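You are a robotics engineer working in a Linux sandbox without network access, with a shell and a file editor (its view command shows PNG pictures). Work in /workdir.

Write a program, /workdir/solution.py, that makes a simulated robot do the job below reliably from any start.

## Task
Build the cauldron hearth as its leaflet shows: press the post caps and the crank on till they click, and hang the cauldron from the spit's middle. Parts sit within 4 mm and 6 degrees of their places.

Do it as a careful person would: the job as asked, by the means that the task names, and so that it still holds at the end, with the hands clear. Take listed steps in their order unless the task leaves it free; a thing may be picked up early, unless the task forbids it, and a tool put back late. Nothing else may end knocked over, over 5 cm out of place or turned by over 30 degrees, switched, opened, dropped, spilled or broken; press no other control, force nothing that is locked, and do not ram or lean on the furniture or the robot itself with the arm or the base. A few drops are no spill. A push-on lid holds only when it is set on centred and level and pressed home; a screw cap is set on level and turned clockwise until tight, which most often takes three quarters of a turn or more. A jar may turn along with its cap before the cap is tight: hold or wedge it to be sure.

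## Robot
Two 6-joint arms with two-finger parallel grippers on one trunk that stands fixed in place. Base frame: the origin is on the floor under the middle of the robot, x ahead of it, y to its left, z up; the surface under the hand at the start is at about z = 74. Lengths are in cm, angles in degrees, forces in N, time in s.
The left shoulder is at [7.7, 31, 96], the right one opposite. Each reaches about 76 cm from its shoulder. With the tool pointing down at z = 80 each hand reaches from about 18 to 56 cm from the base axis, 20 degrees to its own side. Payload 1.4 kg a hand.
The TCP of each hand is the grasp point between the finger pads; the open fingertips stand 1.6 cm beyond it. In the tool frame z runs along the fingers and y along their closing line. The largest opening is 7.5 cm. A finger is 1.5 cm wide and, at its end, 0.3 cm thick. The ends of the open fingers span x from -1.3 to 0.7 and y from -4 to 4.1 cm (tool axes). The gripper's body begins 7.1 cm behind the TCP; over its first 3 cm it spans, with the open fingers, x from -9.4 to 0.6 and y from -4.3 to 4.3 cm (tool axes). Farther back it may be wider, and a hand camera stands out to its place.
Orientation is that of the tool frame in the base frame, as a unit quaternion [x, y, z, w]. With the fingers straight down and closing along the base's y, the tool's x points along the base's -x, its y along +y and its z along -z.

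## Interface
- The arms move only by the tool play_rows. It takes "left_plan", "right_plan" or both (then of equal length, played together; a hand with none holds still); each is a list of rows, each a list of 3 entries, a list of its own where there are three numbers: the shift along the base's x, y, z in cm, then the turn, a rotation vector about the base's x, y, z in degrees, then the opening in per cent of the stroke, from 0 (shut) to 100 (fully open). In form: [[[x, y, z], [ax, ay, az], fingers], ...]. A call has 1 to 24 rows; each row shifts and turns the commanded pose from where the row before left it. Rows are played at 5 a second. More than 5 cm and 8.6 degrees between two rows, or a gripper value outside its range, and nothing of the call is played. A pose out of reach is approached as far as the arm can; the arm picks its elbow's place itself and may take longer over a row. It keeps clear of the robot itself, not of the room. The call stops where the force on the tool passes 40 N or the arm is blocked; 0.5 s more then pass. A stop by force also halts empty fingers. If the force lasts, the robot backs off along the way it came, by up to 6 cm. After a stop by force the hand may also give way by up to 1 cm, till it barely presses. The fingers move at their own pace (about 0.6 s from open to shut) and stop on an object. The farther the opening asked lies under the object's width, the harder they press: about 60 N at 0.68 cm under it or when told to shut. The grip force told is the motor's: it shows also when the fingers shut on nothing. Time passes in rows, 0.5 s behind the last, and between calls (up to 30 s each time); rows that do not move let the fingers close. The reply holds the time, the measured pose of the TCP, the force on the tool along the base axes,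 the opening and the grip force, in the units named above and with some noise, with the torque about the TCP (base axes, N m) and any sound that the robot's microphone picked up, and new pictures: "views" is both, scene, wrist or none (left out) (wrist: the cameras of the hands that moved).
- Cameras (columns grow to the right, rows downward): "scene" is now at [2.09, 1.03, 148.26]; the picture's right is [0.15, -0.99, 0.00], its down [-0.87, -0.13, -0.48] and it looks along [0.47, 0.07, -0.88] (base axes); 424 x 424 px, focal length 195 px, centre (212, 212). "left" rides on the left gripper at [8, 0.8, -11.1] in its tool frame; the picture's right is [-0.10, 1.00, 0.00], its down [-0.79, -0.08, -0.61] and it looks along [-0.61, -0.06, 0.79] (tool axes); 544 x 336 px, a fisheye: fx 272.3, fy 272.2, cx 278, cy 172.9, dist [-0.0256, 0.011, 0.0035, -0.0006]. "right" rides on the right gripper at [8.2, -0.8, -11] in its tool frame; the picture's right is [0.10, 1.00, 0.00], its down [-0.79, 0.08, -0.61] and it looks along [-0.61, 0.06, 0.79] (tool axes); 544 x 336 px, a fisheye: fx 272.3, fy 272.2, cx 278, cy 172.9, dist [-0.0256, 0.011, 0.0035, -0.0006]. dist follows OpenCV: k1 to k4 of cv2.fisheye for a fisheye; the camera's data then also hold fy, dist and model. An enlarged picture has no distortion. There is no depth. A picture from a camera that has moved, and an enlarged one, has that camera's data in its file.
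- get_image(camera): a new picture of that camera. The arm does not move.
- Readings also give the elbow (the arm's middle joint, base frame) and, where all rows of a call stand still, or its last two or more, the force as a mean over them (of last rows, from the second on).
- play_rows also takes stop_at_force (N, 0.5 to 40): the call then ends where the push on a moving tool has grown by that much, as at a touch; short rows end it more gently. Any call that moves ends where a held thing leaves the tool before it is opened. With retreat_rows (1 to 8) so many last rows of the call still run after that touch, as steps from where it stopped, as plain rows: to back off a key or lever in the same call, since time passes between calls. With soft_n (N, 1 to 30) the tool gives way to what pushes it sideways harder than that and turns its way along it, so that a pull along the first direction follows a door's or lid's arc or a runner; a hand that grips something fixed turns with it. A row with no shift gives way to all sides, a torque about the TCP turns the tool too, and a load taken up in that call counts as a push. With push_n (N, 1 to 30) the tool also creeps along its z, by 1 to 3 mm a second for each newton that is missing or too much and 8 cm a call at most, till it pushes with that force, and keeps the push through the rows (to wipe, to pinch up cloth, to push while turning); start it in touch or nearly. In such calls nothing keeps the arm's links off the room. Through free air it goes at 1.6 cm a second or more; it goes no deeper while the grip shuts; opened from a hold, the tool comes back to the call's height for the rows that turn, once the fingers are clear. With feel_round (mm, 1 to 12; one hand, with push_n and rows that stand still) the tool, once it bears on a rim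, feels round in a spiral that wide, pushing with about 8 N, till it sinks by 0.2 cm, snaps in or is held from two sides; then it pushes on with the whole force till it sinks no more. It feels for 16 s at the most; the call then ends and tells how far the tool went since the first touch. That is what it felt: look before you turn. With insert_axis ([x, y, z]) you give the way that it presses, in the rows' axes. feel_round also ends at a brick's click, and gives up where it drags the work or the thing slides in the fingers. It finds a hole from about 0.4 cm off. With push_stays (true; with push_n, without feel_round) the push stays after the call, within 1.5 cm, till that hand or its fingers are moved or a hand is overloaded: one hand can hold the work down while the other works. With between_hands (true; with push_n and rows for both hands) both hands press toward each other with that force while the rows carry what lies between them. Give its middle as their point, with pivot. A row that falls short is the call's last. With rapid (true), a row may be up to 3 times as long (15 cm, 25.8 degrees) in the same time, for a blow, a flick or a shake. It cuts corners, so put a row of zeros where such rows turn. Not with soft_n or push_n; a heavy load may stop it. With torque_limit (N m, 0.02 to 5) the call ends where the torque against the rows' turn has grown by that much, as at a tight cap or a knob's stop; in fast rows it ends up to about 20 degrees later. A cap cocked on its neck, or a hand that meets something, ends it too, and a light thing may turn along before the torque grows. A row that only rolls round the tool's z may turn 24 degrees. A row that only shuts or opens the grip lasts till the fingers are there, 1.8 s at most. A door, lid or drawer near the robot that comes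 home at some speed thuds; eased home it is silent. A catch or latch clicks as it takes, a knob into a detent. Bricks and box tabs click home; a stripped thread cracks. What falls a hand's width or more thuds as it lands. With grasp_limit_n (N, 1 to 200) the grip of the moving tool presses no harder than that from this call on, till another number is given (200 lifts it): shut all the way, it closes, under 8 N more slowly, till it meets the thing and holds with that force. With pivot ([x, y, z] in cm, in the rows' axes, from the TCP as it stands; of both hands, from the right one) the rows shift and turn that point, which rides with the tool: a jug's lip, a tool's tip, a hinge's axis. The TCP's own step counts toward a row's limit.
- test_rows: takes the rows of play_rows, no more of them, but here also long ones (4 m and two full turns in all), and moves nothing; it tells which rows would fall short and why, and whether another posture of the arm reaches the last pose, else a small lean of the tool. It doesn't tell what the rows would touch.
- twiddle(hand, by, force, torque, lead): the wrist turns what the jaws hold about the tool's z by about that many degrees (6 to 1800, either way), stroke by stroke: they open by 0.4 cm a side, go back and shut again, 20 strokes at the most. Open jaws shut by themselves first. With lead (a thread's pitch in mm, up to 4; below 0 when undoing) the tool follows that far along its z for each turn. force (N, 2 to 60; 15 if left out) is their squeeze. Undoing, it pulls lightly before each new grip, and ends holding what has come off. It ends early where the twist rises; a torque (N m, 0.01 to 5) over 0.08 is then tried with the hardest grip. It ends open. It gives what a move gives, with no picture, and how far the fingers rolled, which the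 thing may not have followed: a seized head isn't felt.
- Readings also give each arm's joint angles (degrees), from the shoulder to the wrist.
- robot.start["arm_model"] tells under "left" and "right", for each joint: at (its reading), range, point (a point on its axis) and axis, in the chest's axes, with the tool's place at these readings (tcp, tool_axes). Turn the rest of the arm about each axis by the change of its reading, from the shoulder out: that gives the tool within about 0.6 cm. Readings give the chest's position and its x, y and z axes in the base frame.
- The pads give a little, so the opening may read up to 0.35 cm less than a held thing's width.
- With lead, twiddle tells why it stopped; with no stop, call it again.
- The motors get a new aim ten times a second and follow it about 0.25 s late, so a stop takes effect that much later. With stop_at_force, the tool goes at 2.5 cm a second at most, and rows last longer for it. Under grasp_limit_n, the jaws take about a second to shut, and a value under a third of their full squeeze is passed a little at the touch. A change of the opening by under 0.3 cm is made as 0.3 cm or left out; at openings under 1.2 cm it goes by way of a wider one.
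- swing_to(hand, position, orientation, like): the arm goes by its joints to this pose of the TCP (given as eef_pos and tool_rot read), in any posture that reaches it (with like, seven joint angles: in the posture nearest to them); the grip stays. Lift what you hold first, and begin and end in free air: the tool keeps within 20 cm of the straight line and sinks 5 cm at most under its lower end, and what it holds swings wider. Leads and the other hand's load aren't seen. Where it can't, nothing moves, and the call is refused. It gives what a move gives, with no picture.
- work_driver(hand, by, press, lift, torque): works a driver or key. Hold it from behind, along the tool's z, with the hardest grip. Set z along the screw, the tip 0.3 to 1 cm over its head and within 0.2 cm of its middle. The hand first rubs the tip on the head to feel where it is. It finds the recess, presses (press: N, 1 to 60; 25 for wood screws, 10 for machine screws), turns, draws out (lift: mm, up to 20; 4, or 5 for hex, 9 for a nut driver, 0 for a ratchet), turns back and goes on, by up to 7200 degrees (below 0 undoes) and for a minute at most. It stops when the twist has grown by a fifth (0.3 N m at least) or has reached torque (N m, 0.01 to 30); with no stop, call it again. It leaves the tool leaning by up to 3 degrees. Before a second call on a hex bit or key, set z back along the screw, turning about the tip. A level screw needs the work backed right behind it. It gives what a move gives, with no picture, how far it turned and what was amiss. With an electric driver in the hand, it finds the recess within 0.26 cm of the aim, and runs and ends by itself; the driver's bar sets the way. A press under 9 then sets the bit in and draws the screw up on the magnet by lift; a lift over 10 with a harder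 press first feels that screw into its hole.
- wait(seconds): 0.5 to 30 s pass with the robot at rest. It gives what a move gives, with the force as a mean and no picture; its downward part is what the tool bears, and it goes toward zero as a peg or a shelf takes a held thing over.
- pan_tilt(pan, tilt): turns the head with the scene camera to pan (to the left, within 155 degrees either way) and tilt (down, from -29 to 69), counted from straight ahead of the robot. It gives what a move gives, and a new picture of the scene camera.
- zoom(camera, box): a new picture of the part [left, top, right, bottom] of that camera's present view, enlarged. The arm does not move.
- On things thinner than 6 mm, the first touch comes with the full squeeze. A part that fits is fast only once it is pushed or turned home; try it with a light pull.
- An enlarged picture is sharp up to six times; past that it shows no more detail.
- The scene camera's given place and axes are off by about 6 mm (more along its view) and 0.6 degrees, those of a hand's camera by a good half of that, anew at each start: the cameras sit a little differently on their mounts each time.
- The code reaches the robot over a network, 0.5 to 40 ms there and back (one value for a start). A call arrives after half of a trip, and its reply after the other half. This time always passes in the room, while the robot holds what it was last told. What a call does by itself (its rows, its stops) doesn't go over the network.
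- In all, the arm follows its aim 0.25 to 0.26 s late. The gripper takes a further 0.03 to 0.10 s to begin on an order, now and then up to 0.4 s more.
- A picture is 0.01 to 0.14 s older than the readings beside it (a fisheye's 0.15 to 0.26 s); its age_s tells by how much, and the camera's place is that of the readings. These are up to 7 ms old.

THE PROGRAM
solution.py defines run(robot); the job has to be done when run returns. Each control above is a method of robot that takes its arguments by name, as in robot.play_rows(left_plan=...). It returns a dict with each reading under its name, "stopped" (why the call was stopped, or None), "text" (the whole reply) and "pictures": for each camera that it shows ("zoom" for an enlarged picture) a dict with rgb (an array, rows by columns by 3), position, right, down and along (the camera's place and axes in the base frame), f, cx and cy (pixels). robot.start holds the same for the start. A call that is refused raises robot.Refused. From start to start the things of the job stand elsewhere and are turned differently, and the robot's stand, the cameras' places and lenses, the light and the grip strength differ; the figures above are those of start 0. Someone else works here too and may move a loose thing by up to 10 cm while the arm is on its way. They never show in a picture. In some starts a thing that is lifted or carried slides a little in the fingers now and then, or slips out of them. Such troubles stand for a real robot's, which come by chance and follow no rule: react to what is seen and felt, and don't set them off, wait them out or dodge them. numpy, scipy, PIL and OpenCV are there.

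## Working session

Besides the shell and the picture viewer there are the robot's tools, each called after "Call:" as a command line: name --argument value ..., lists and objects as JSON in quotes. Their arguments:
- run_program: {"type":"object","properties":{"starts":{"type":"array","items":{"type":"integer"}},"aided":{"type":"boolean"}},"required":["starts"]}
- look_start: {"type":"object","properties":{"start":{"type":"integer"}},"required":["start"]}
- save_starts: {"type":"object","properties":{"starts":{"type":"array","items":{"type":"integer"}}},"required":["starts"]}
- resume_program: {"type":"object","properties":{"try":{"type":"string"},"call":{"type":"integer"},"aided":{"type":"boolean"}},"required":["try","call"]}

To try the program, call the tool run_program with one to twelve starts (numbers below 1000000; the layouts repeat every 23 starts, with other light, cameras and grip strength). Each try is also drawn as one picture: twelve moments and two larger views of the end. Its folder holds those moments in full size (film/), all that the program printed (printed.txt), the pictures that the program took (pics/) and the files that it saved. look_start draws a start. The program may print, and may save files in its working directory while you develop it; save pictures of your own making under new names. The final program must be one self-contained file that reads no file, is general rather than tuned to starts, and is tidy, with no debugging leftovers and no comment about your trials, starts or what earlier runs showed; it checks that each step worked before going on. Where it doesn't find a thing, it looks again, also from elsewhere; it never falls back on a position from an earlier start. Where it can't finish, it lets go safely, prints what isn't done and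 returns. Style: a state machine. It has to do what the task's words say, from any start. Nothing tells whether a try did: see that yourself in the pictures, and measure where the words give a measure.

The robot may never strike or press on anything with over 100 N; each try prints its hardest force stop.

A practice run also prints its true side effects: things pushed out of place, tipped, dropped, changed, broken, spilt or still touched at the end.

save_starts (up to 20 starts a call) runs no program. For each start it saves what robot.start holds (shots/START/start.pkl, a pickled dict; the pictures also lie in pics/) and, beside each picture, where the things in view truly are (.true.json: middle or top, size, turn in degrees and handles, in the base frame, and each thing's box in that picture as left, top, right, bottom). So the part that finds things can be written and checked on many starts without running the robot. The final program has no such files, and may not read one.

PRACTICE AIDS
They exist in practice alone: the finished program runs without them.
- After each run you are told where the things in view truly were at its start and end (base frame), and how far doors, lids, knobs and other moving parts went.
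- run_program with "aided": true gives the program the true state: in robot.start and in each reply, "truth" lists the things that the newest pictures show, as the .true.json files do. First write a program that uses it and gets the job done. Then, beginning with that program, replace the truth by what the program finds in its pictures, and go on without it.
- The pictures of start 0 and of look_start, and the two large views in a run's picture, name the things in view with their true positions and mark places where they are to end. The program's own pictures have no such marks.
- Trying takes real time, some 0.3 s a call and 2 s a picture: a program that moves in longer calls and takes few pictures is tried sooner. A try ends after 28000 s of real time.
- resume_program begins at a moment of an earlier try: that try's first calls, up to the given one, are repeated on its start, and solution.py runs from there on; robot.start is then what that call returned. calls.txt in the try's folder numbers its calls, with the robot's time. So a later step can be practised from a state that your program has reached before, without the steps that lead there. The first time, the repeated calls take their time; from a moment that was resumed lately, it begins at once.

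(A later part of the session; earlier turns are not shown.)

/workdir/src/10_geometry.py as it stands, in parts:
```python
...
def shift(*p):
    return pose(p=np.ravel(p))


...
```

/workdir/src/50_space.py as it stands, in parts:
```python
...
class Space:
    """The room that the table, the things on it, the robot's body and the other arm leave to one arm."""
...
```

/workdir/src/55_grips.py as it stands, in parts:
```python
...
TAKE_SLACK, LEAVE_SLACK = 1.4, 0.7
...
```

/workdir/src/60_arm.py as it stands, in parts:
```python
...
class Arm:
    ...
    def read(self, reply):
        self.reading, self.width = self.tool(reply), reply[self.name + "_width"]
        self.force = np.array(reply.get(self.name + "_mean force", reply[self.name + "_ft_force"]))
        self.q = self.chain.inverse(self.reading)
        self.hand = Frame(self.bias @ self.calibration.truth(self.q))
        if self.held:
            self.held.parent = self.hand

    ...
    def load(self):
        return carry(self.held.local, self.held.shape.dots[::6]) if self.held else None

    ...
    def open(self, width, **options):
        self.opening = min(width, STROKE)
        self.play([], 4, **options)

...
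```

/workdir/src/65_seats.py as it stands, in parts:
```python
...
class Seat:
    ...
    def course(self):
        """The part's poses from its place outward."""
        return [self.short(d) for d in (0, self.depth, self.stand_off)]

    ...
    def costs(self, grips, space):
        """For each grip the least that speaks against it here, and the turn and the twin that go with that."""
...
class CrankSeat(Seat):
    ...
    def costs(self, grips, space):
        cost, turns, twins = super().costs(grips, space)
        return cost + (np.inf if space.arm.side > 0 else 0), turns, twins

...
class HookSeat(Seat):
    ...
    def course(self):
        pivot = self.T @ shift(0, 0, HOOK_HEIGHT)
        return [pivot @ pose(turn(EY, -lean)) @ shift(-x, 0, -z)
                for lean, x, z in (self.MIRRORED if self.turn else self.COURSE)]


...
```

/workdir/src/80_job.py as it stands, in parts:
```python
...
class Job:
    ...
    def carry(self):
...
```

```bash
cd /workdir; cat src/20_vision.py src/25_colour.py; cat lab/v.py | head -60; cat lab/s.py lab/fake.py
```

```text
# ---------------------------------------------------------------- fitting shapes to pictures

# Log colour is split into brightness and two tints; tints count more, as shadows leave them alone.
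TINTS = np.array([[1 / 3, 1 / 3, 1 / 3], [1.6, -1.6, 0], [0, 1.3, -1.3]], np.float32)


class View:
    """An enlarged (pinhole) picture, the frame of its camera and the pieces of the robot that may show in it."""

    def __init__(self, source, picture, camera, screens=()):
        self.source, self.camera, self.screens = source, camera, list(screens)
        self.balance = self.doubt = None
        self.rgb = np.asarray(picture["rgb"])
        self.f = picture["f"]
        self.centre = np.array([picture["cx"], picture["cy"]]) - 0.5
        self.size = np.array(self.rgb.shape[1::-1])
        smooth = cv2.GaussianBlur(self.rgb.astype(np.float32), (0, 0), 0.8)
        self.tone = np.log(smooth + 14) @ TINTS.T

    @cached_property
    def light(self):
        """The picture in linear light, in which blur doesn't shift an edge toward its dark side."""
        return cv2.GaussianBlur((self.rgb / np.float32(255)) ** 2.2, (0, 0), 0.7)

    def project(self, points):
        d = carry(inverse(self.camera.T), points)
        return self.centre + self.f * d[..., :2] / np.maximum(d[..., 2:], 0.5)

    def rays(self, pixels):
        d = np.c_[(np.atleast_2d(pixels) - self.centre) / self.f, np.ones(len(np.atleast_2d(pixels)))]
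        return unit(d @ self.camera.T[:3, :3].T)

    def at_height(self, pixels, z):
        eye, d = self.camera.T[:3, 3], self.rays(pixels)
        return eye + d * ((z - eye[2]) / d[:, 2])[:, None]

    def holds(self, pixels, border=0):
        return np.all((pixels >= border) & (pixels <= self.size - 1 - border), axis=-1)

    def sample(self, pixels, image=None):
        grid = pixels.reshape(len(pixels), -1, 2).astype(np.float32)
        out = cv2.remap(self.tone if image is None else image, grid, None, cv2.INTER_LINEAR,
                        borderMode=cv2.BORDER_REPLICATE)
        return out.reshape(pixels.shape[:-1] + out.shape[2:])

    def hidden(self, points, bodies):
        hit = np.zeros(len(points), bool)
        eye = self.camera.T[:3, 3]
        length = np.linalg.norm(points - eye, axis=1)
        rays = (points - eye) / length[:, None]
        for body in bodies + self.screens:
            T, reach = body.T, body.shape.radius + body.margin
            to = carry(T, body.shape.centre) - eye
            along = rays @ to
            near = np.flatnonzero(~hit & (to @ to - along ** 2 < reach ** 2) & (along - reach < length))
            if len(near):
                back = inverse(T)
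                hit[near] = body.shape.blocks(carry(back, eye), carry(back, points[near]), body.margin)
        return hit


class Edges:
    """Points on the edges of a body that a view should show."""

    def __init__(self, view, body, others, most=260):
        self.view, self.body = view, body
        shape, T = body.shape, body.T
        e = shape.edges
        eye = carry(inverse(T), view.camera.T[:3, 3])
        facing = (unit(eye - e[:, 0])[:, None] * e[:, 2:]).sum(2)
        contour = (facing[:, 0] > 0) != (facing[:, 1] > 0)
        drawn = shape.sharp | (shape.kind != OUTLINE)
        chosen = np.flatnonzero(contour | (drawn & (facing.min(1) > 0.15)))
        ends = view.project(carry(T, e[chosen, :2]))
        length = np.linalg.norm(ends[:, 1] - ends[:, 0], axis=1)
        length *= view.holds(ends, -60).any(1) & (length < 900)
        total = np.cumsum(length)
        self.step = max(3.0, length.sum() / most)
        at = np.arange(self.step / 2, length.sum(), self.step)
        k = np.minimum(np.searchsorted(total, at), len(total) - 1)
        part = ((total[k] - at) / length[k])[:, None]
        index = chosen[k]
        points = e[index, 0] * part + e[index, 1] * (1 - part)
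        sight = unit(points - eye)
        outward = unit(e[index, 2] + e[index, 3])
        across = unit(np.cross(sight, e[index, 1] - e[index, 0]))
        across *= np.where(contour[index] & ((across * outward).sum(1) < 0), -1, 1)[:, None]
        smooth = contour[index] & ~shape.sharp[index]
        across[smooth] = unit(outward - sight * (outward * sight).sum(1, keepdims=True))[smooth]
        world = carry(T, points)
        keep = view.holds(view.project(world), 3)
        self.framed = int(keep.sum())
        keep[keep] = ~shape.blocks(eye, points[keep])
        self.own = int(keep.sum())
        keep[keep] = ~view.hidden(world[keep], [b for b in others if b is not body])
        self.points, self.across = points[keep], across[keep]
        self.kind, self.contour = shape.kind[index][keep], contour[index][keep]
        self.place()

    def __len__(self):
        return len(self.points)

    def place(self):
        """Project the points and the directions across their edges."""
        T = self.body.T
        self.world = carry(T, self.points)
        self.pixels = self.view.project(self.world)
        along = np.cross(self.across @ T[:3, :3].T, unit(self.world - self.view.camera.T[:3, 3]))
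        self.tangent = unit(self.view.project(self.world + 0.01 * along) - self.pixels)
        normal = self.tangent[:, ::-1] * [1, -1]
        outward = self.view.project(self.world + 0.01 * self.across @ T[:3, :3].T) - self.pixels
        self.normal = normal * np.sign((normal * outward).sum(1, keepdims=True))

    def profile(self, pixels, reach, image=None):
        """The picture, pixel by pixel across each point's edge."""
        steps = np.arange(-reach, reach + 1)[None, :, None, None]
        side = np.array([-1.5, 0, 1.5])[None, None, :, None]
        grid = pixels[:, None, None] + steps * self.normal[:, None, None] + side * self.tangent[:, None, None]
        return self.view.sample(grid, image).mean(2)

    def steepest(self, pixels):
        """How far from these pixels the light changes fastest."""
        light, steps = self.profile(pixels, 3, self.view.light), np.arange(-2.5, 3)
        change = (light[:, 5] - light[:, 1]) / (light.mean(1) + 0.003) ** 2
        slope = np.maximum((np.diff(light, axis=1) * change[:, None]).sum(2), 0) ** 2 * np.exp(-steps ** 2 / 24)
        return slope @ steps / (slope.sum(1) + 1e-12)

    def response(self, pixels, reach):
        """How much the picture looks like each point's edge, pixel by pixel across it."""
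        tone = self.profile(pixels, reach + 4)
        out = np.linalg.norm(tone[:, 5:-3] - tone[:, 3:-5], axis=2)
        joint = self.kind == JOINT
        if joint.any():
            grey = tone[joint, :, 0]
            middle = (grey[:, 3:-5] + 2 * grey[:, 4:-4] + grey[:, 5:-3]) / 4
            sides = (grey[:, :-8] + grey[:, 1:-7] + grey[:, 7:-1] + grey[:, 8:]) / 4
            out[joint] = 1.5 * np.maximum(sides - middle, 0)
        return out

    def measure(self, reach):
        """Pick for each point the likeliest edge within reach; note where and how clear it is."""
        r = self.response(self.pixels, reach + 1)
        mid = r[:, 1:-1]
        peak = (mid >= r[:, :-2]) & (mid > r[:, 2:])
        steps = np.arange(-reach, reach + 1)
        worth = peak * mid / (mid + 0.2) * np.exp(-0.5 * (steps / (0.6 * reach)) ** 2)
        k = worth.argmax(1)
        i = np.arange(len(k))
        a, b, c = r[i, k], r[i, k + 1], r[i, k + 2]
        offset = steps[k] + np.clip(0.5 * (a - c) / np.minimum(a - 2 * b + c, -1e-6), -0.5, 0.5)
        offset += self.steepest(self.pixels + offset[:, None] * self.normal) * (self.kind != JOINT)
        self.found = self.pixels + offset[:, None] * self.normal
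        self.clear = np.clip((b - 0.035) / 0.09, 0, 1) * (worth[i, k] > 0)
        self.weight = self.clear * worth[i, k] / (worth.sum(1) + 1e-6) * np.where(
            self.contour | (self.kind != OUTLINE), 1.0, 0.4)

    def miss(self):
        return ((self.pixels - self.found) * self.normal).sum(1)

    def pull(self):
        """How each point's miss grows as the point moves in the room."""
        C = self.view.camera.T
        d = carry(inverse(C), self.world)
        n = self.normal
        g = np.c_[n, -(n * d[:, :2]).sum(1) / d[:, 2]] * (self.view.f / d[:, 2:])
        return g @ C[:3, :3].T

    def support(self):
        """The share of the outline, rims and joints that lies on an edge of the picture."""
        main = self.contour | (self.kind != OUTLINE)
        if main.sum() < 4:
            return 0.0
        distance = np.linalg.norm(self.world.mean(0) - self.view.camera.T[:3, 3])
        within = max(1.3, 0.035 * self.view.f / distance)
        return float((self.clear * np.exp(-0.5 * (self.miss() / within) ** 2))[main].mean())


def support(edges):
    """The support of one body in several views, each counted by how much of it shows there."""
    return float(np.average([e.support() for e in edges], weights=[len(e) + 1e-6 for e in edges]))


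class Free:
    """A frame that a fit may move, with the covariance (in its parent's axes) that it has beforehand."""

    def __init__(self, frame, covariance):
        self.frame, self.mean, self.covariance = frame, frame.local.copy(), covariance
        self.axes = np.kron(np.eye(2), np.eye(3) if frame.parent is None else frame.parent.T[:3, :3])
        self.prior = np.linalg.inv(self.axes @ covariance @ self.axes.T)

    def centre(self):
        return self.mean if self.frame.parent is None else self.frame.parent.T @ self.mean

    def reset(self):
        self.frame.local = self.mean.copy()


def fit(sights, free, others, reaches=(10, 7, 5, 3, 3), most=260):
    """Move the free frames till the bodies' edges lie on those of the pictures.

    sights are (view, body) pairs; others are the bodies that may stand in front.
    Returns the edges of each sight; each Free gets the covariance that is left."""
    size = 6 * len(free)
    edges = []
    for reach in reaches:
        edges = [Edges(view, body, others, most) for view, body in sights]
        seen = [e for e in edges if len(e)]
        for e in seen:
            e.measure(reach)
        for _ in range(3 if free else 0):
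            H, b = np.zeros((size, size)), np.zeros(size)
            for i, v in enumerate(free):
                s = slice(6 * i, 6 * i + 6)
                H[s, s] = v.prior
                b[s] = v.prior @ twist(v.frame.T, v.centre())
            for e in seen:
                miss, pull = e.miss(), e.pull()
                J = np.zeros((len(e), size))
                for i, v in enumerate(free):
                    sign = int(e.body.rides_on(v.frame)) - int(e.view.camera.rides_on(v.frame))
                    if sign:
                        J[:, 6 * i:6 * i + 6] = sign * np.c_[pull, np.cross(e.world - v.frame.T[:3, 3], pull)]
                noise = 0.5 + 0.25 * reach
                w = e.weight / (1 + (miss / (0.2 + 0.3 * reach)) ** 2) ** 2 / noise ** 2 * min(1, e.step / 8)
                H += (J.T * w) @ J
                b += J.T @ (w * miss)
            C = np.linalg.inv(H)
            x = -C @ b
            for i, v in enumerate(free):
                s = slice(6 * i, 6 * i + 6)
                v.frame.T, v.covariance = nudge(v.frame.T, x[s]), v.axes.T @ C[s, s] @ v.axes
            for e in seen:
                e.place()
    return edges


def best_shift(edges, reach, doubt=None):
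    """The shift (pixels) within reach that lays all these edges of one view on the picture's."""
    edges = [e for e in edges if len(e)]
    if not edges:
        return np.zeros(2)
    view = edges[0].view
    scale = max(1, int(np.ceil(reach / 9)))
    tone = cv2.GaussianBlur(view.tone, (0, 0), 0.6 * scale)
    du = cv2.Sobel(tone, -1, 1, 0, ksize=1) * scale
    dv = cv2.Sobel(tone, -1, 0, 1, ksize=1) * scale
    steps = np.arange(-9, 10) * scale
    shifts = np.stack(np.meshgrid(steps, steps), -1).reshape(-1, 2)
    score = np.zeros(len(shifts))
    for e in edges:
        use = e.kind != JOINT
        if use.any():
            grid, n = e.pixels[use, None] + shifts, e.normal[use, None, None]
            a, b = view.sample(grid, du), view.sample(grid, dv)
            across = np.linalg.norm(a * n[..., 0] + b * n[..., 1], axis=2)
            along = np.linalg.norm(a * n[..., 1] - b * n[..., 0], axis=2)
            r = np.maximum(across - along, 0)
            score += e.step * (r / (r + 0.15)).sum(0)
    score *= np.exp(-0.5 * (shifts ** 2).sum(1) / (doubt or 2.0 * reach) ** 2)
    return shifts[score.argmax()].astype(float)


def take_shift(edges, pixels, free):
    """Move one free frame, as its prior likes best, so that these edges shift by so many pixels."""
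    e = max(edges, key=len)
    if not len(e):
        return
    C = e.view.camera.T
    point = e.world.mean(0)
    d = carry(inverse(C), point)
    g = np.c_[np.eye(2), -d[:2] / d[2]] * e.view.f / d[2] @ C[:3, :3].T
    J = np.c_[g, np.cross(point - free.frame.T[:3, 3], g)] * (1 if e.body.rides_on(free.frame) else -1)
    P = np.linalg.inv(free.prior)
    free.frame.T = nudge(free.frame.T, P @ J.T @ np.linalg.solve(J @ P @ J.T + np.eye(2), pixels))


# ---------------------------------------------------------------- finding shapes by their colours

# Tone of each material as against the board's, then its spread in brightness and in tint.
PALETTE = {
    "board": ((0.0, 0.0, 0.0), 0.4, 0.06), "table": ((0.2, -0.13, -0.09), 0.4, 0.055),
    "mat": ((-0.06, -0.92, -0.23), 0.35, 0.1), "holder": ((-0.1, -0.1, -0.1), 0.4, 0.06),
    "slab": ((-0.11, -0.33, -0.4), 0.25, 0.06), "paper": ((0.0, -0.32, -0.37), 0.6, 0.15),
    "white": ((0.3, -0.29, -0.32), 0.35, 0.08), "grey": ((-0.45, -0.3, -0.35), 0.35, 0.08),
    "black": ((-0.95, -0.3, -0.38), 0.35, 0.11), "steel": ((-0.1, -0.27, -0.33), 0.6, 0.11),
    "brass": ((-0.38, 0.05, 0.48), 0.45, 0.18), "copper": ((-0.43, 0.46, 0.13), 0.4, 0.14),
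    "red": ((-0.42, 0.95, -0.22), 0.45, 0.26), "orange": ((-0.22, 0.58, 0.5), 0.4, 0.22),
    "bark": ((-0.55, -0.01, -0.18), 0.3, 0.07), "wood": ((-0.62, 0.25, 0.05), 0.35, 0.1),
    "brew": ((-0.36, -1.29, 1.05), 0.4, 0.3)}
GROUNDS = ("board", "table", "mat")
BEARINGS = directions(160)


class Skin:
    """Points on a shape, and the area that each stands for as seen from each bearing."""

    def __init__(self, shape):
        points, _, _, area = shape.surface(0.3)
        self.points, normals, self.colours, area = shape.surface(np.sqrt(len(points) * area / 260))
        self.palette = sorted(set(self.colours))
        self.shown = np.array([area * np.maximum(normals @ d, 0) * ~shape.blocks(100 * d, self.points + 0.03 * normals)
                               for d in BEARINGS], np.float32)
        self.area = float(np.median(self.shown.sum(1)))


class Colours:
    """For each pixel of a view, how much more it looks like a given material than like its ground."""

    def __init__(self, view, bodies, slab):
        self.view = view
        self.tone = view.tone[::2, ::2] - view.balance
        self.ground = np.max([self.likeness(c) for c in GROUNDS], axis=0) + 0.003
        self.ground = np.maximum(self.ground, self.likeness("slab") * self.cover(slab, slab.shape.solids[:1]))
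        self.known = np.zeros_like(self.ground)
        for body in bodies + view.screens:
            for colour in {s.colour for s in body.shape.solids}:
                cover = self.cover(body, [s for s in body.shape.solids if s.colour == colour])
                if cover.any():
                    self.known = np.maximum(self.known, cv2.dilate(cover, np.ones((5, 5))) * 4 * self.likeness(colour))
        self.maps = {}

    def likeness(self, colour):
        mean, light, tint = PALETTE[colour]
        z = (self.tone - np.float32(mean)) / np.float32([light, tint, tint])
        return (1 + (z * z).sum(2) / 6) ** -4.5 * np.float32(0.06 / tint)

    def cover(self, body, solids):
        mask = np.zeros(self.tone.shape[:2], np.uint8)
        back = inverse(self.view.camera.T) @ body.T
        for solid in solids:
            d = carry(back, solid.points)
            d = d[d[:, 2] > 1]
            if len(d) > 2:
                pixels = (self.view.centre + self.view.f * d[:, :2] / d[:, 2:]) / 2
                cv2.fillConvexPoly(mask, cv2.convexHull(np.round(pixels).astype(np.int32)), 1)
        return mask

    def odds(self, colour, blur=0):
        if (colour, blur) not in self.maps:
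            if blur:
                out = cv2.GaussianBlur(self.odds(colour), (0, 0), blur / 2)
            else:
                own = self.likeness(colour)
                out = (own - self.ground) / (own + self.ground + self.known)
            self.maps[colour, blur] = out
        return self.maps[colour, blur]

    def score(self, skin, R, p, blur=0.0):
        """For each pose, the area (cm2) that looks as it should less the area that doesn't, and all that shows."""
        C = self.view.camera.T
        to_eye = C[:3, 3] - p
        shown = skin.shown[(np.einsum("nij,ni->nj", R, to_eye) @ BEARINGS.T).argmax(1)]
        d = (skin.points @ (C[:3, :3].T @ R).transpose(0, 2, 1) - (to_eye @ C[:3, :3])[:, None]).astype(np.float32)
        pixels = (np.float32(self.view.centre) + np.float32(self.view.f) * d[..., :2] / np.maximum(d[..., 2:], 1)) / 2
        blur = round(blur * self.view.f / np.linalg.norm(to_eye[0]) / 2) * 2
        total = np.zeros(len(p))
        for colour in skin.palette:
            k = skin.colours == colour
            odds = cv2.remap(self.odds(colour, blur), pixels[:, k], None, cv2.INTER_LINEAR)
            total += (odds * shown[:, k]).sum(1)
        return total, shown.sum(1)

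    def spots(self, colour, z, area):
        """Patches of a colour that are about as large as the given area, as points at height z."""
        mask = (self.odds(colour, 3) > 0.25).astype(np.uint8)
        _, _, stats, centres = cv2.connectedComponentsWithStats(cv2.morphologyEx(mask, cv2.MORPH_CLOSE, np.ones((3, 3))))
        if len(centres) < 2:
            return []
        points = self.view.at_height(2 * centres[1:], z)
        size = stats[1:, 4] * (2 * np.linalg.norm(points - self.view.camera.T[:3, 3], axis=1) / self.view.f) ** 2 / area
        return [(min(s, 1 / s), p) for s, p in zip(size, points) if 0.06 < s < 4]
import glob,pickle,sys
for _f in [f.split('/')[-1][:-3] for f in sorted(glob.glob('/workdir/src/*.py'))]:
    exec(compile(open(f'/workdir/src/{_f}.py').read(),_f,'exec'))
from PIL import Image
np.set_printoptions(precision=2,suppress=True,linewidth=170)
def loadv(run):
    log=pickle.load(open(run+'/log.pkl','rb'))
    F=sorted(glob.glob(run+'/pics/*zoom.png'),key=lambda f:int(f.split('/')[-1].split('_')[0]));out=[]
    for f,n in zip(F,[n for n in sorted(log) if n>0 and log[n]['call'][0]=='zoom']):
        e=log[n];c=dict(e['pictures']['zoom']);c['rgb']=np.array(Image.open(f).convert('RGB'))
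        T=pose(Rotation.from_matrix(np.c_[c['right'],c['down'],c['along']]).as_matrix(),c['position'])
        v=View(c,Frame(T));v.T0=T.copy();v.cam=e['call'][1]['camera'];v.state=e['state'];v.n=n;v.tag=e.get('tag');out.append(v)
    return log,out
def draw(view,edges,scale=2,crop=None,pad=25):
    im=cv2.resize(view.rgb,None,fx=scale,fy=scale,interpolation=cv2.INTER_CUBIC)
    for e in edges:
        if e.view is not view or not len(e): continue
        good=np.abs(e.miss())<1.2 if hasattr(e,'found') else np.ones(len(e),bool)
        for p,g in zip(e.pixels,good):
            cv2.circle(im,tuple(np.round(((p+.5)*scale-.5)*16).astype(int)),14,(0,255,255) if g else (255,0,255),-1,cv2.LINE_AA,4)
    if crop:
        P=np.vstack([e.pixels for e in edges if e.view is view and len(e)]);lo=np.maximum((P.min(0)-pad)*scale,0).astype(int);hi=((P.max(0)+pad)*scale).astype(int)
        im=im[lo[1]:hi[1],lo[0]:hi[0]]
    return im
def sheet(ims,fn,cols=3,size=None):
    if size: ims=[cv2.resize(i,None,fx=size/max(i.shape[:2]),fy=size/max(i.shape[:2]),interpolation=cv2.INTER_AREA if size<max(i.shape[:2]) else cv2.INTER_CUBIC) for i in ims]
    w=max(i.shape[1] for i in ims);h=max(i.shape[0] for i in ims);M=np.zeros((h*((len(ims)+cols-1)//cols),w*cols,3),np.uint8)
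    for k,i in enumerate(ims): M[k//cols*h:k//cols*h+i.shape[0],k%cols*w:k%cols*w+i.shape[1]]=i
    Image.fromarray(M).save(fn)
def loadt(run):
    log,V=loadv(run)
    for v in V:
        if v.cam!='scene': v.hand=Frame(v.state[v.cam+'_true'].copy());v.camera=Frame(v.state[v.cam+'_mount'].copy(),v.hand)
    return log,V
def rect(v,o,a,b,ra,rb,ppc,grid=1,title=''):
    o,a,b=map(lambda x:np.array(x,float),(o,a,b))
    us=ra[0]+(np.arange(int((ra[1]-ra[0])*ppc))+.5)/ppc;vs=rb[1]-(np.arange(int((rb[1]-rb[0])*ppc))+.5)/ppc
    uv=v.project(o+us[None,:,None]*a+vs[:,None,None]*b).astype(np.float32)
    im=cv2.remap((255*(v.rgb/255.)**.7).astype(np.uint8),uv,None,cv2.INTER_CUBIC);ov=im.copy()
    for u in np.arange(np.ceil(ra[0]/grid)*grid,ra[1],grid):
        x=int(round((u-ra[0])*ppc-.5));cv2.line(ov,(x,0),(x,im.shape[0]),(0,255,255));cv2.putText(im,'%g'%u,(x+1,10),0,.35,(255,255,255))
    for w in np.arange(np.ceil(rb[0]/grid)*grid,rb[1],grid):
        y=int(round((rb[1]-w)*ppc-.5));cv2.line(ov,(0,y),(im.shape[1],y),(0,255,255));cv2.putText(im,'%g'%w,(1,y-1),0,.35,(255,255,255))
    im=cv2.addWeighted(im,.72,ov,.28,0);cv2.putText(im,title,(20,25),0,.5,(255,255,0));return im
def facing(v,p): 
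    d=np.array(p)-v.camera.T[:3,3];return unit(np.cross(d,EZ))
def pack(ims,fn,W=1500):
    x=y=h=0;P=[]
    for i in ims:
        if x+i.shape[1]>W: x=0;y+=h;h=0
        P.append((x,y));x+=i.shape[1]+3;h=max(h,i.shape[0]+3)
    M=np.zeros((y+h,W,3),np.uint8)
    for (x,y),i in zip(P,ims): M[y:y+i.shape[0],x:x+i.shape[1]]=i
    Image.fromarray(M).save(fn)
def plot(x,y,c=None,title='',xl=None,yl=None,size=(260,260),line=False):
    x,y=np.asarray(x,float),np.asarray(y,float);W,H=size;im=np.full((H,W,3),255,np.uint8)
    xl=xl or (x.min()-1e-9,x.max()+1e-9);yl=yl or (y.min()-1e-9,y.max()+1e-9)
    X=lambda x:25+(x-xl[0])/(xl[1]-xl[0])*(W-30);Y=lambda y:H-15-(y-yl[0])/(yl[1]-yl[0])*(H-30)
    def ticks(a,b):
        s=10**np.floor(np.log10((b-a)/2));s*=[k for k in(.5,1,2,5) if (b-a)/s/k<8][0];return np.arange(np.ceil(a/s)*s,b,s)
import sys
exec(open('/workdir/lab/v.py').read())
r=sys.argv[1];fs=[]
for n in sys.argv[3:]: fs+=sorted(glob.glob(f'{r}/dbg/{int(n):04d}_*.jpg'))
sheet([np.array(Image.open(f)) for f in fs],'/tmp/o.png',int(sys.argv[2]))
import time
class FakeRobot:
    def __init__(s,n=0): s.start=pickle.load(open(f'/workdir/shots/{n}/start.pkl','rb'))
def fake(K,xy=(43.3,2)):
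    W=World(K);W.slab.T=shift(*xy,77.1);r=FakeRobot();A=[Arm(r,W,n) for n in('left','right')];A[0].other,A[1].other=A[1],A[0]
    for a in A: put(a,pose(aim(20*a.side),(26,42*a.side,101)))
    return W,A,make_seats(W)
def put(a,T): a.q=a.chain.inverse(T);a.hand=Frame(T)
def ypr(R):
    z=R[:,2];return 'z%s x%s'%(z.round(2),R[:,0].round(1))
```

```bash
cd /workdir; ls runs/026_start3 runs/026_start3/ck | head -80; tail -30 runs/026_start3/full.txt | cut -c1-200; ls v pics | head -40
```

```text
runs/026_start3:
calls.txt
ck
dbg
film
film.png
full.txt
loc
log.pkl
pics
printed.txt
see
solution.py

runs/026_start3/ck:
0550_choose.pkl
0550_recover.pkl
0644_recover.pkl
0647_choose.pkl
0667_carry.pkl
0670_insert.pkl
0680_push.pkl
0688_choose.pkl
0700_carry.pkl
0702_insert.pkl
0827_recover.pkl
0830_carry.pkl
0831_recover.pkl
0841_choose.pkl
0855_carry.pkl
0856_recover.pkl
0865_choose.pkl
0880_carry.pkl
0881_recover.pkl
0890_choose.pkl
0904_carry.pkl
0905_recover.pkl
0914_choose.pkl
0929_carry.pkl
0930_recover.pkl
0938_choose.pkl
0953_carry.pkl
0954_recover.pkl
0963_choose.pkl
0984_carry.pkl
0987_insert.pkl
1003_push.pkl
1010_choose.pkl
1022_carry.pkl
1033_insert.pkl
1048_push.pkl
1100_choose.pkl
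1100_recover.pkl
1106_choose.pkl
1106_recover.pkl
1110_choose.pkl
1110_recover.pkl
1114_choose.pkl
1114_recover.pkl
1118_choose.pkl
1118_recover.pkl
1122_choose.pkl
1122_recover.pkl
1126_choose.pkl
1126_recover.pkl
1130_recover.pkl
1100 miss [-0.01 0.15 0.3]
1100 miss [-0.01 0.15 0.3]
1100 miss [-0.01 0.15 0.3]
1100 placed crank miss [-0.01 0.15 0.3] true off [-0. 0.1 0.] 689s
1100 - choose 0s
1100 - recover 0s
1106 inspect cauldron True [0.03 0.67] [29.3 28.8 80.] e [0.06 0.16 0.05] tilt 0.3/0 ray 0.2%
1106 - choose 8s
1106 - recover 0s
1110 inspect cauldron True [0.15 0.69] [29.4 28.9 80.] e [0.08 0.3 0.09] tilt 0.3/0 ray 0.3%
1110 - choose 7s
1110 - recover 0s
1114 inspect cauldron True [0.13 0.68] [29.4 28.9 80.] e [0.1 0.32 0.09] tilt 0.4/0 ray 0.3%
1114 - choose 6s
1114 - recover 0s
1118 inspect cauldron True [0.14 0.67] [29.4 28.9 80.] e [0.08 0.32 0.09] tilt 0.4/0 ray 0.3%
1118 - choose 7s
1118 - recover 0s
1122 inspect cauldron True [0.14 0.69] [29.4 29. 80.] e [0.09 0.34 0.06] tilt 0.5/0 ray 0.4%
1122 - choose 7s
1122 - recover 0s
1126 inspect cauldron True [0.14 0.67] [29.3 28.9 80.] e [0.08 0.33 0.07] tilt 0.2/0 ray 0.4%
1126 - choose 6s
1126 - recover 0s
1130 inspect cauldron True [0.15 0.68] [29.3 28.9 80.] e [0.06 0.29 0.09] tilt 0.2/0 ray 0.3%
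1130 - choose 6s
1130 - recover 0s
1132 - finish 2s
1132 - report 0s
1132 end 783s
pics:

v:
a.png
b.png
c.png
cal.pkl
col.pkl
leaf.png
m23.png
m24.png
m25.png
m26.png
m27.png
m28.png
m29.png
m30.png
m31.png
m32.png
m33.png
m34.png
s1.py
```

View /workdir/runs/026_start3/film.png

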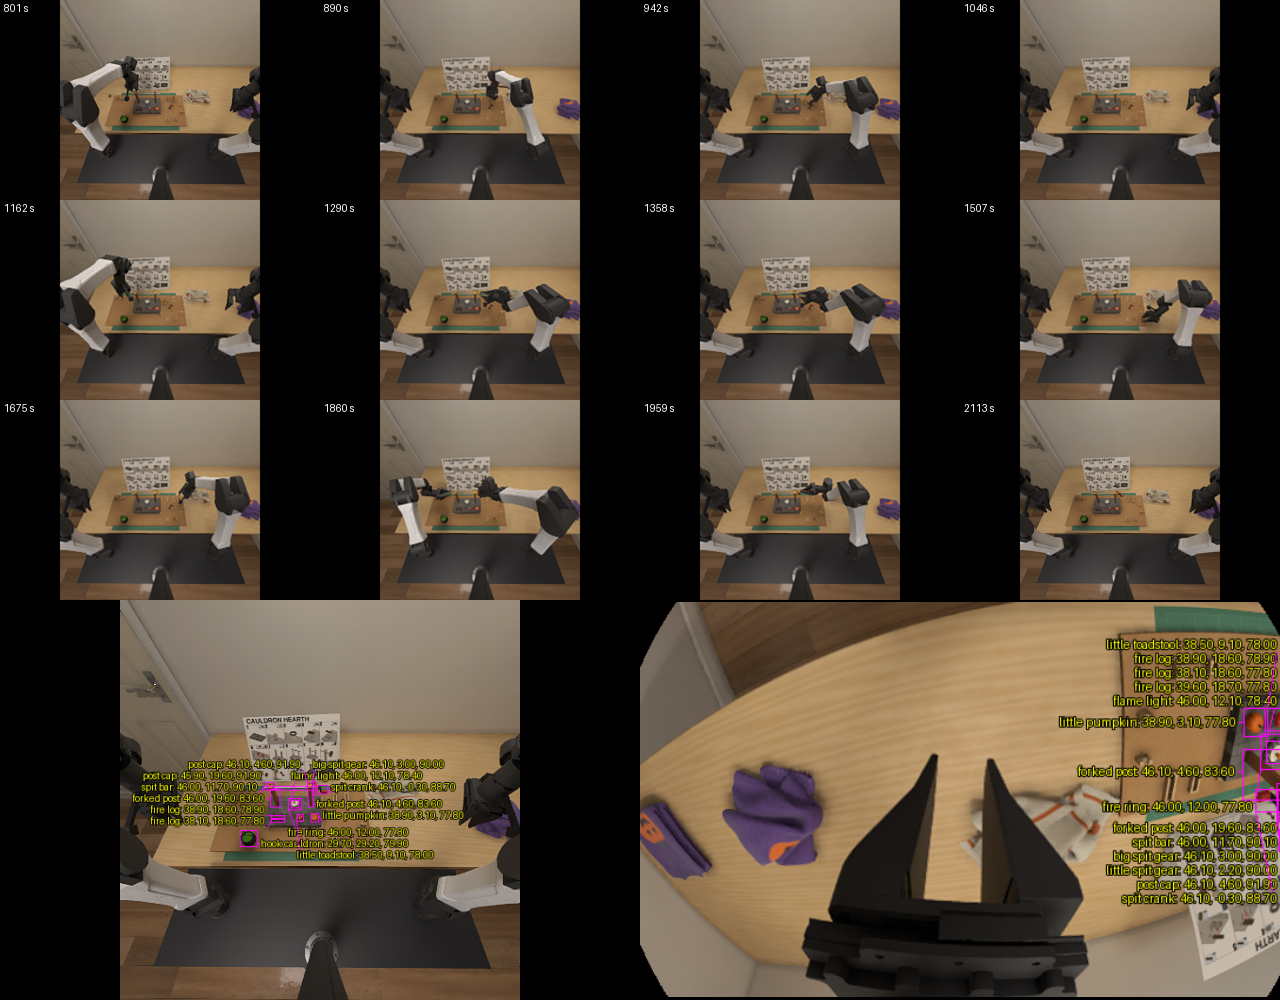

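View /workdir/v/leaf.png

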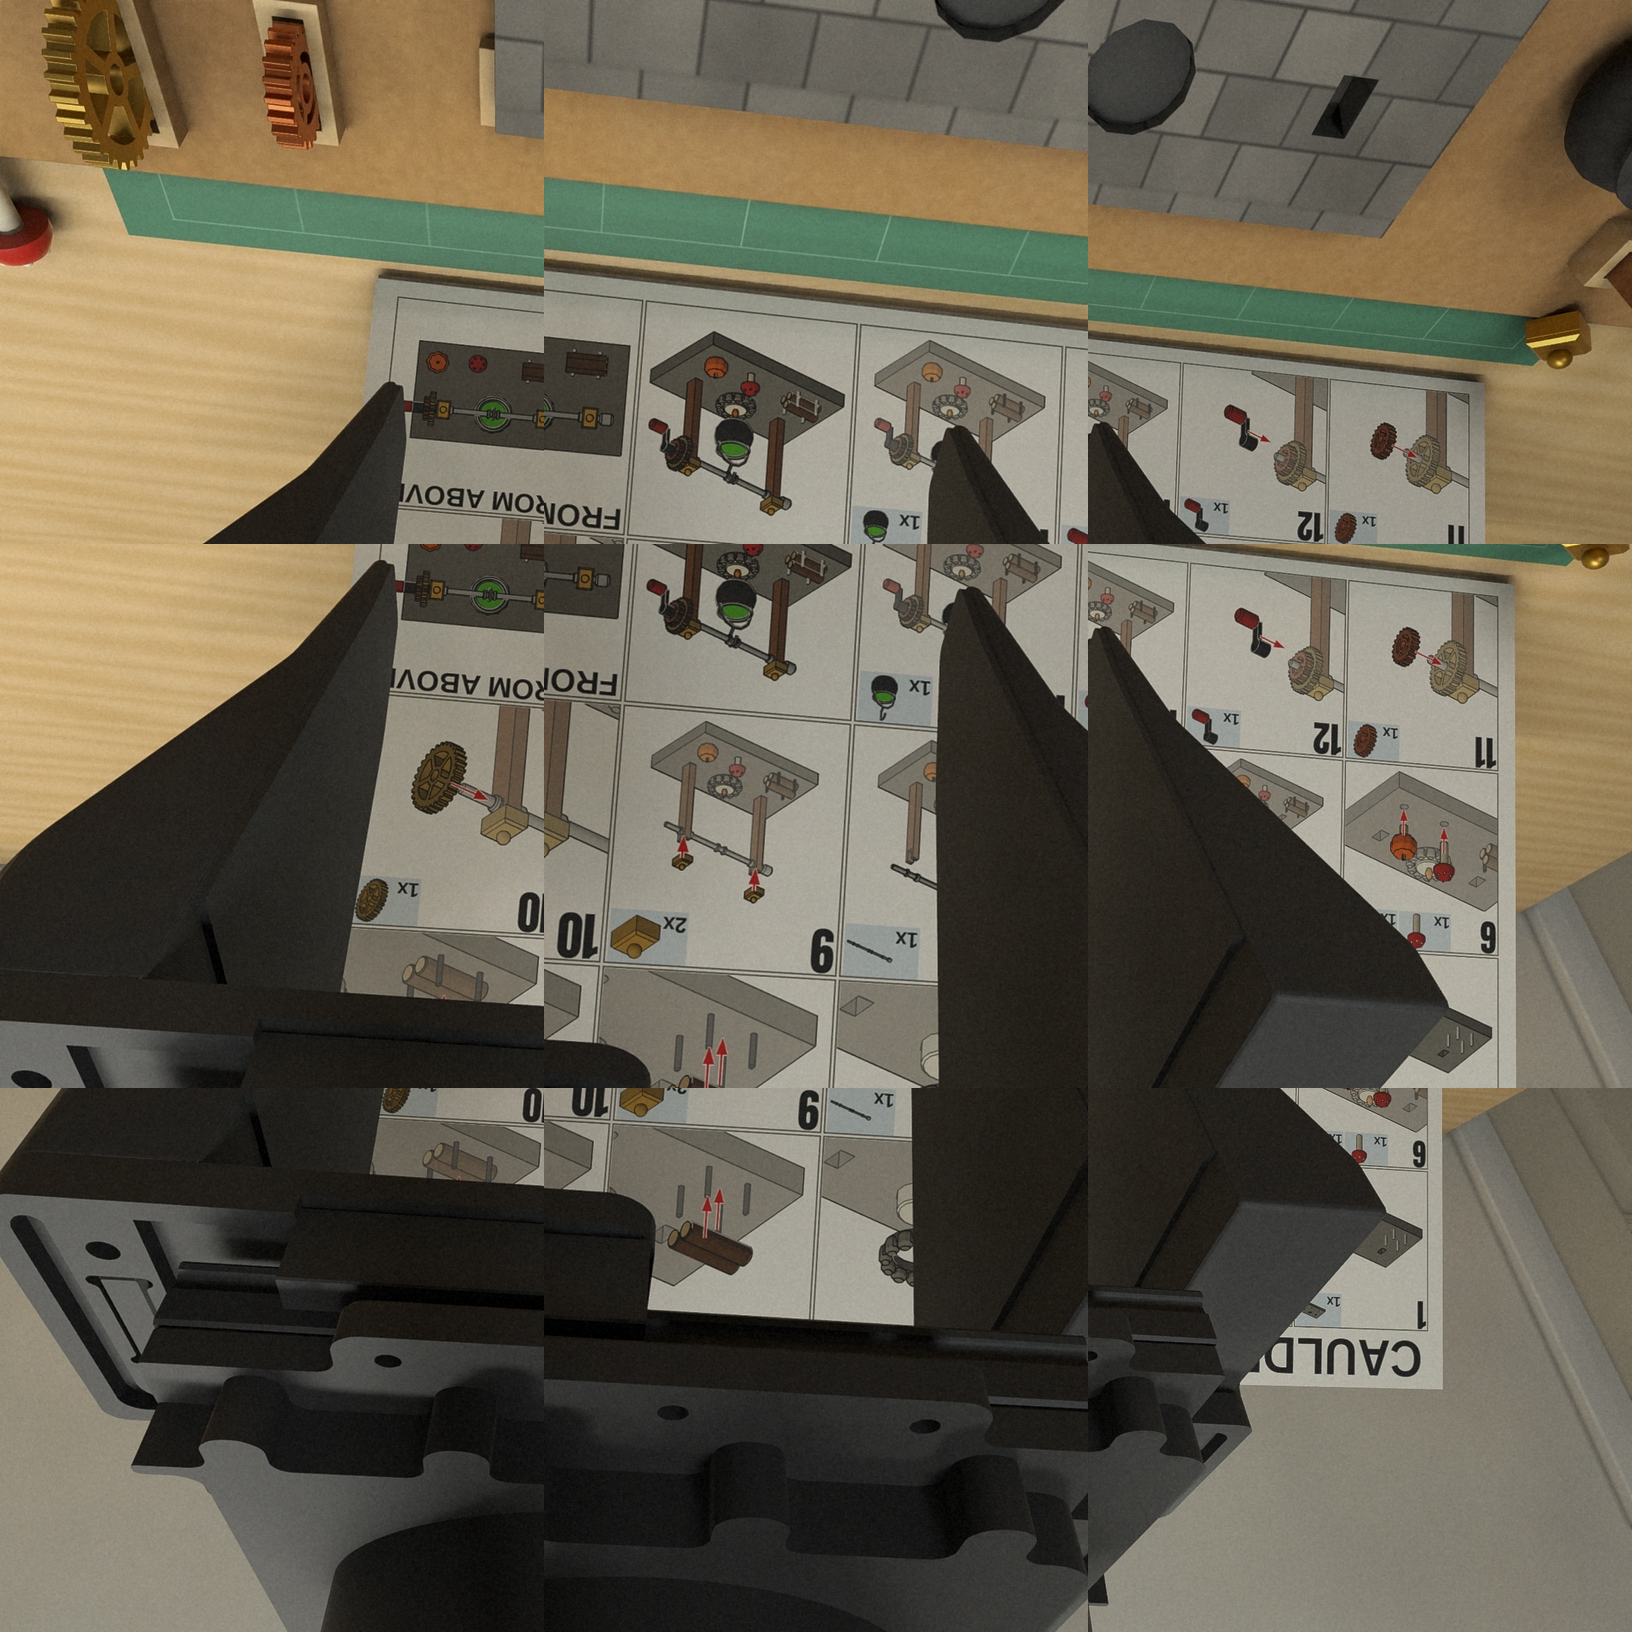

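```bash
cd /workdir; cat > /tmp/a.py <<'E'
exec(open('/workdir/lab/d.py').read())
job,st,n,off=load('/workdir/runs/026_start3/ck/1106_choose.pkl',None,K)
W=job.world;seat=job.seats[15];part=[p for p in W.parts if p.kind.name=='cauldron'][0]
G=part.kind.grips;print(len(G.poses),G.poses.shape)
def desc(k):
    T=G.poses[k,0];z=T[:3,2];return 'w%.1f pad%s pitch %d yaw %d camup %d so %.1f dr %.1f'%(G.widths[k],carry(T,(0,0,.9)).round(1),np.degrees(np.arccos(-z[2])),np.degrees(np.arctan2(z[1],z[0])),np.sign(T[2,0]),G.stand_offs[k],G.drawbacks[k])
for arm in job.arms:
    sp=Space(arm,[part],alone=True)
    t=time.time();lift=[shift(0,0,h)@part.T for h in(0,1.5,3)]
    pk=G.costs(sp,lift,TAKE_SLACK)[:,0];print(arm.name,'picks',np.isfinite(pk).sum())
    for k in np.argsort(pk)[:5]: print('  ',desc(k),pk[k].round(1))
    for seat.turn in (0,180):
        c=G.costs(sp,seat.course(),LEAVE_SLACK,None)[:,0];print(arm.name,'places',seat.turn,np.isfinite(c).sum())
        for k in np.argsort(c)[:5]:
            if np.isfinite(c[k]): print('  ',desc(k),c[k].round(1),pk[k].round(1))
E
python3 /tmp/a.py
```

```text
1779 (1779, 1, 4, 4)
left picks 219
   w5.6 pad[0.  0.1 2.4] pitch 19 yaw -90 camup 1 so 4.5 dr 2.0 0.1
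   w5.0 pad[-0.  -0.2  4.7] pitch 30 yaw 90 camup 1 so 4.5 dr 3.0 0.1
   w5.0 pad[-0.  -0.   3.8] pitch 0 yaw -150 camup -1 so 7.5 dr 1.0 0.1
   w5.0 pad[-0.   0.   3.8] pitch 0 yaw 150 camup -1 so 7.5 dr 1.0 0.1
   w5.0 pad[0.  0.  4.4] pitch 30 yaw 90 camup 1 so 4.5 dr 1.4 0.1
left places 0 3
   w5.6 pad[0.3 0.  2.2] pitch 80 yaw -180 camup -1 so 4.5 dr 2.0 0.3 inf
   w5.6 pad[0.  0.  2.1] pitch 80 yaw -180 camup -1 so 4.5 dr 0.4 0.5 inf
   w5.6 pad[-0.5 -0.   2. ] pitch 80 yaw -180 camup -1 so 6.0 dr 0.0 2.4 inf
left places 180 11
   w5.6 pad[0.  0.  2.1] pitch 70 yaw 0 camup -1 so 4.5 dr 0.4 0.2 inf
   w5.6 pad[-0.3  0.   2.2] pitch 70 yaw 0 camup -1 so 4.5 dr 2.0 0.2 inf
   w5.6 pad[0.5 0.  1.9] pitch 70 yaw 0 camup -1 so 6.0 dr 0.0 0.3 inf
   w5.6 pad[-0.3  0.   2.3] pitch 60 yaw 0 camup -1 so 4.5 dr 2.0 1.3 inf
   w5.0 pad[-0.2 -0.1  4.6] pitch 49 yaw 29 camup 1 so 4.5 dr 3.0 2.3 inf
right picks 29
   w5.0 pad[0.2 0.3 4.5] pitch 60 yaw -120 camup -1 so 4.5 dr 3.0 0.1
   w5.0 pad[0.  0.  4.4] pitch 60 yaw -120 camup -1 so 4.5 dr 1.4 0.2
   w5.0 pad[-0.2 -0.4  4.1] pitch 60 yaw -120 camup -1 so 6.0 dr 1.0 0.2
   w5.0 pad[0.  0.3 4.5] pitch 60 yaw -90 camup -1 so 4.5 dr 3.0 0.2
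   w5.0 pad[0.  0.  4.4] pitch 60 yaw -90 camup -1 so 4.5 dr 1.4 0.2
right places 0 3
   w5.6 pad[0.3 0.  2.2] pitch 80 yaw -180 camup -1 so 4.5 dr 2.0 0.6 inf
   w5.6 pad[0.  0.  2.1] pitch 80 yaw -180 camup -1 so 4.5 dr 0.4 0.9 inf
   w5.6 pad[-0.5 -0.   2. ] pitch 80 yaw -180 camup -1 so 6.0 dr 0.0 2.8 inf
right places 180 5
   w5.6 pad[-0.3  0.   2.2] pitch 70 yaw 0 camup -1 so 4.5 dr 2.0 0.1 inf
   w5.6 pad[0.  0.  2.1] pitch 70 yaw 0 camup -1 so 4.5 dr 0.4 0.1 inf
   w5.6 pad[0.5 0.  1.9] pitch 70 yaw 0 camup -1 so 6.0 dr 0.0 0.3 inf
   w5.6 pad[-0.3  0.   2.3] pitch 60 yaw 0 camup -1 so 4.5 dr 2.0 1.4 inf
   w5.6 pad[0.  0.  2.1] pitch 60 yaw 0 camup -1 so 6.0 dr 0.4 3.5 inf
```

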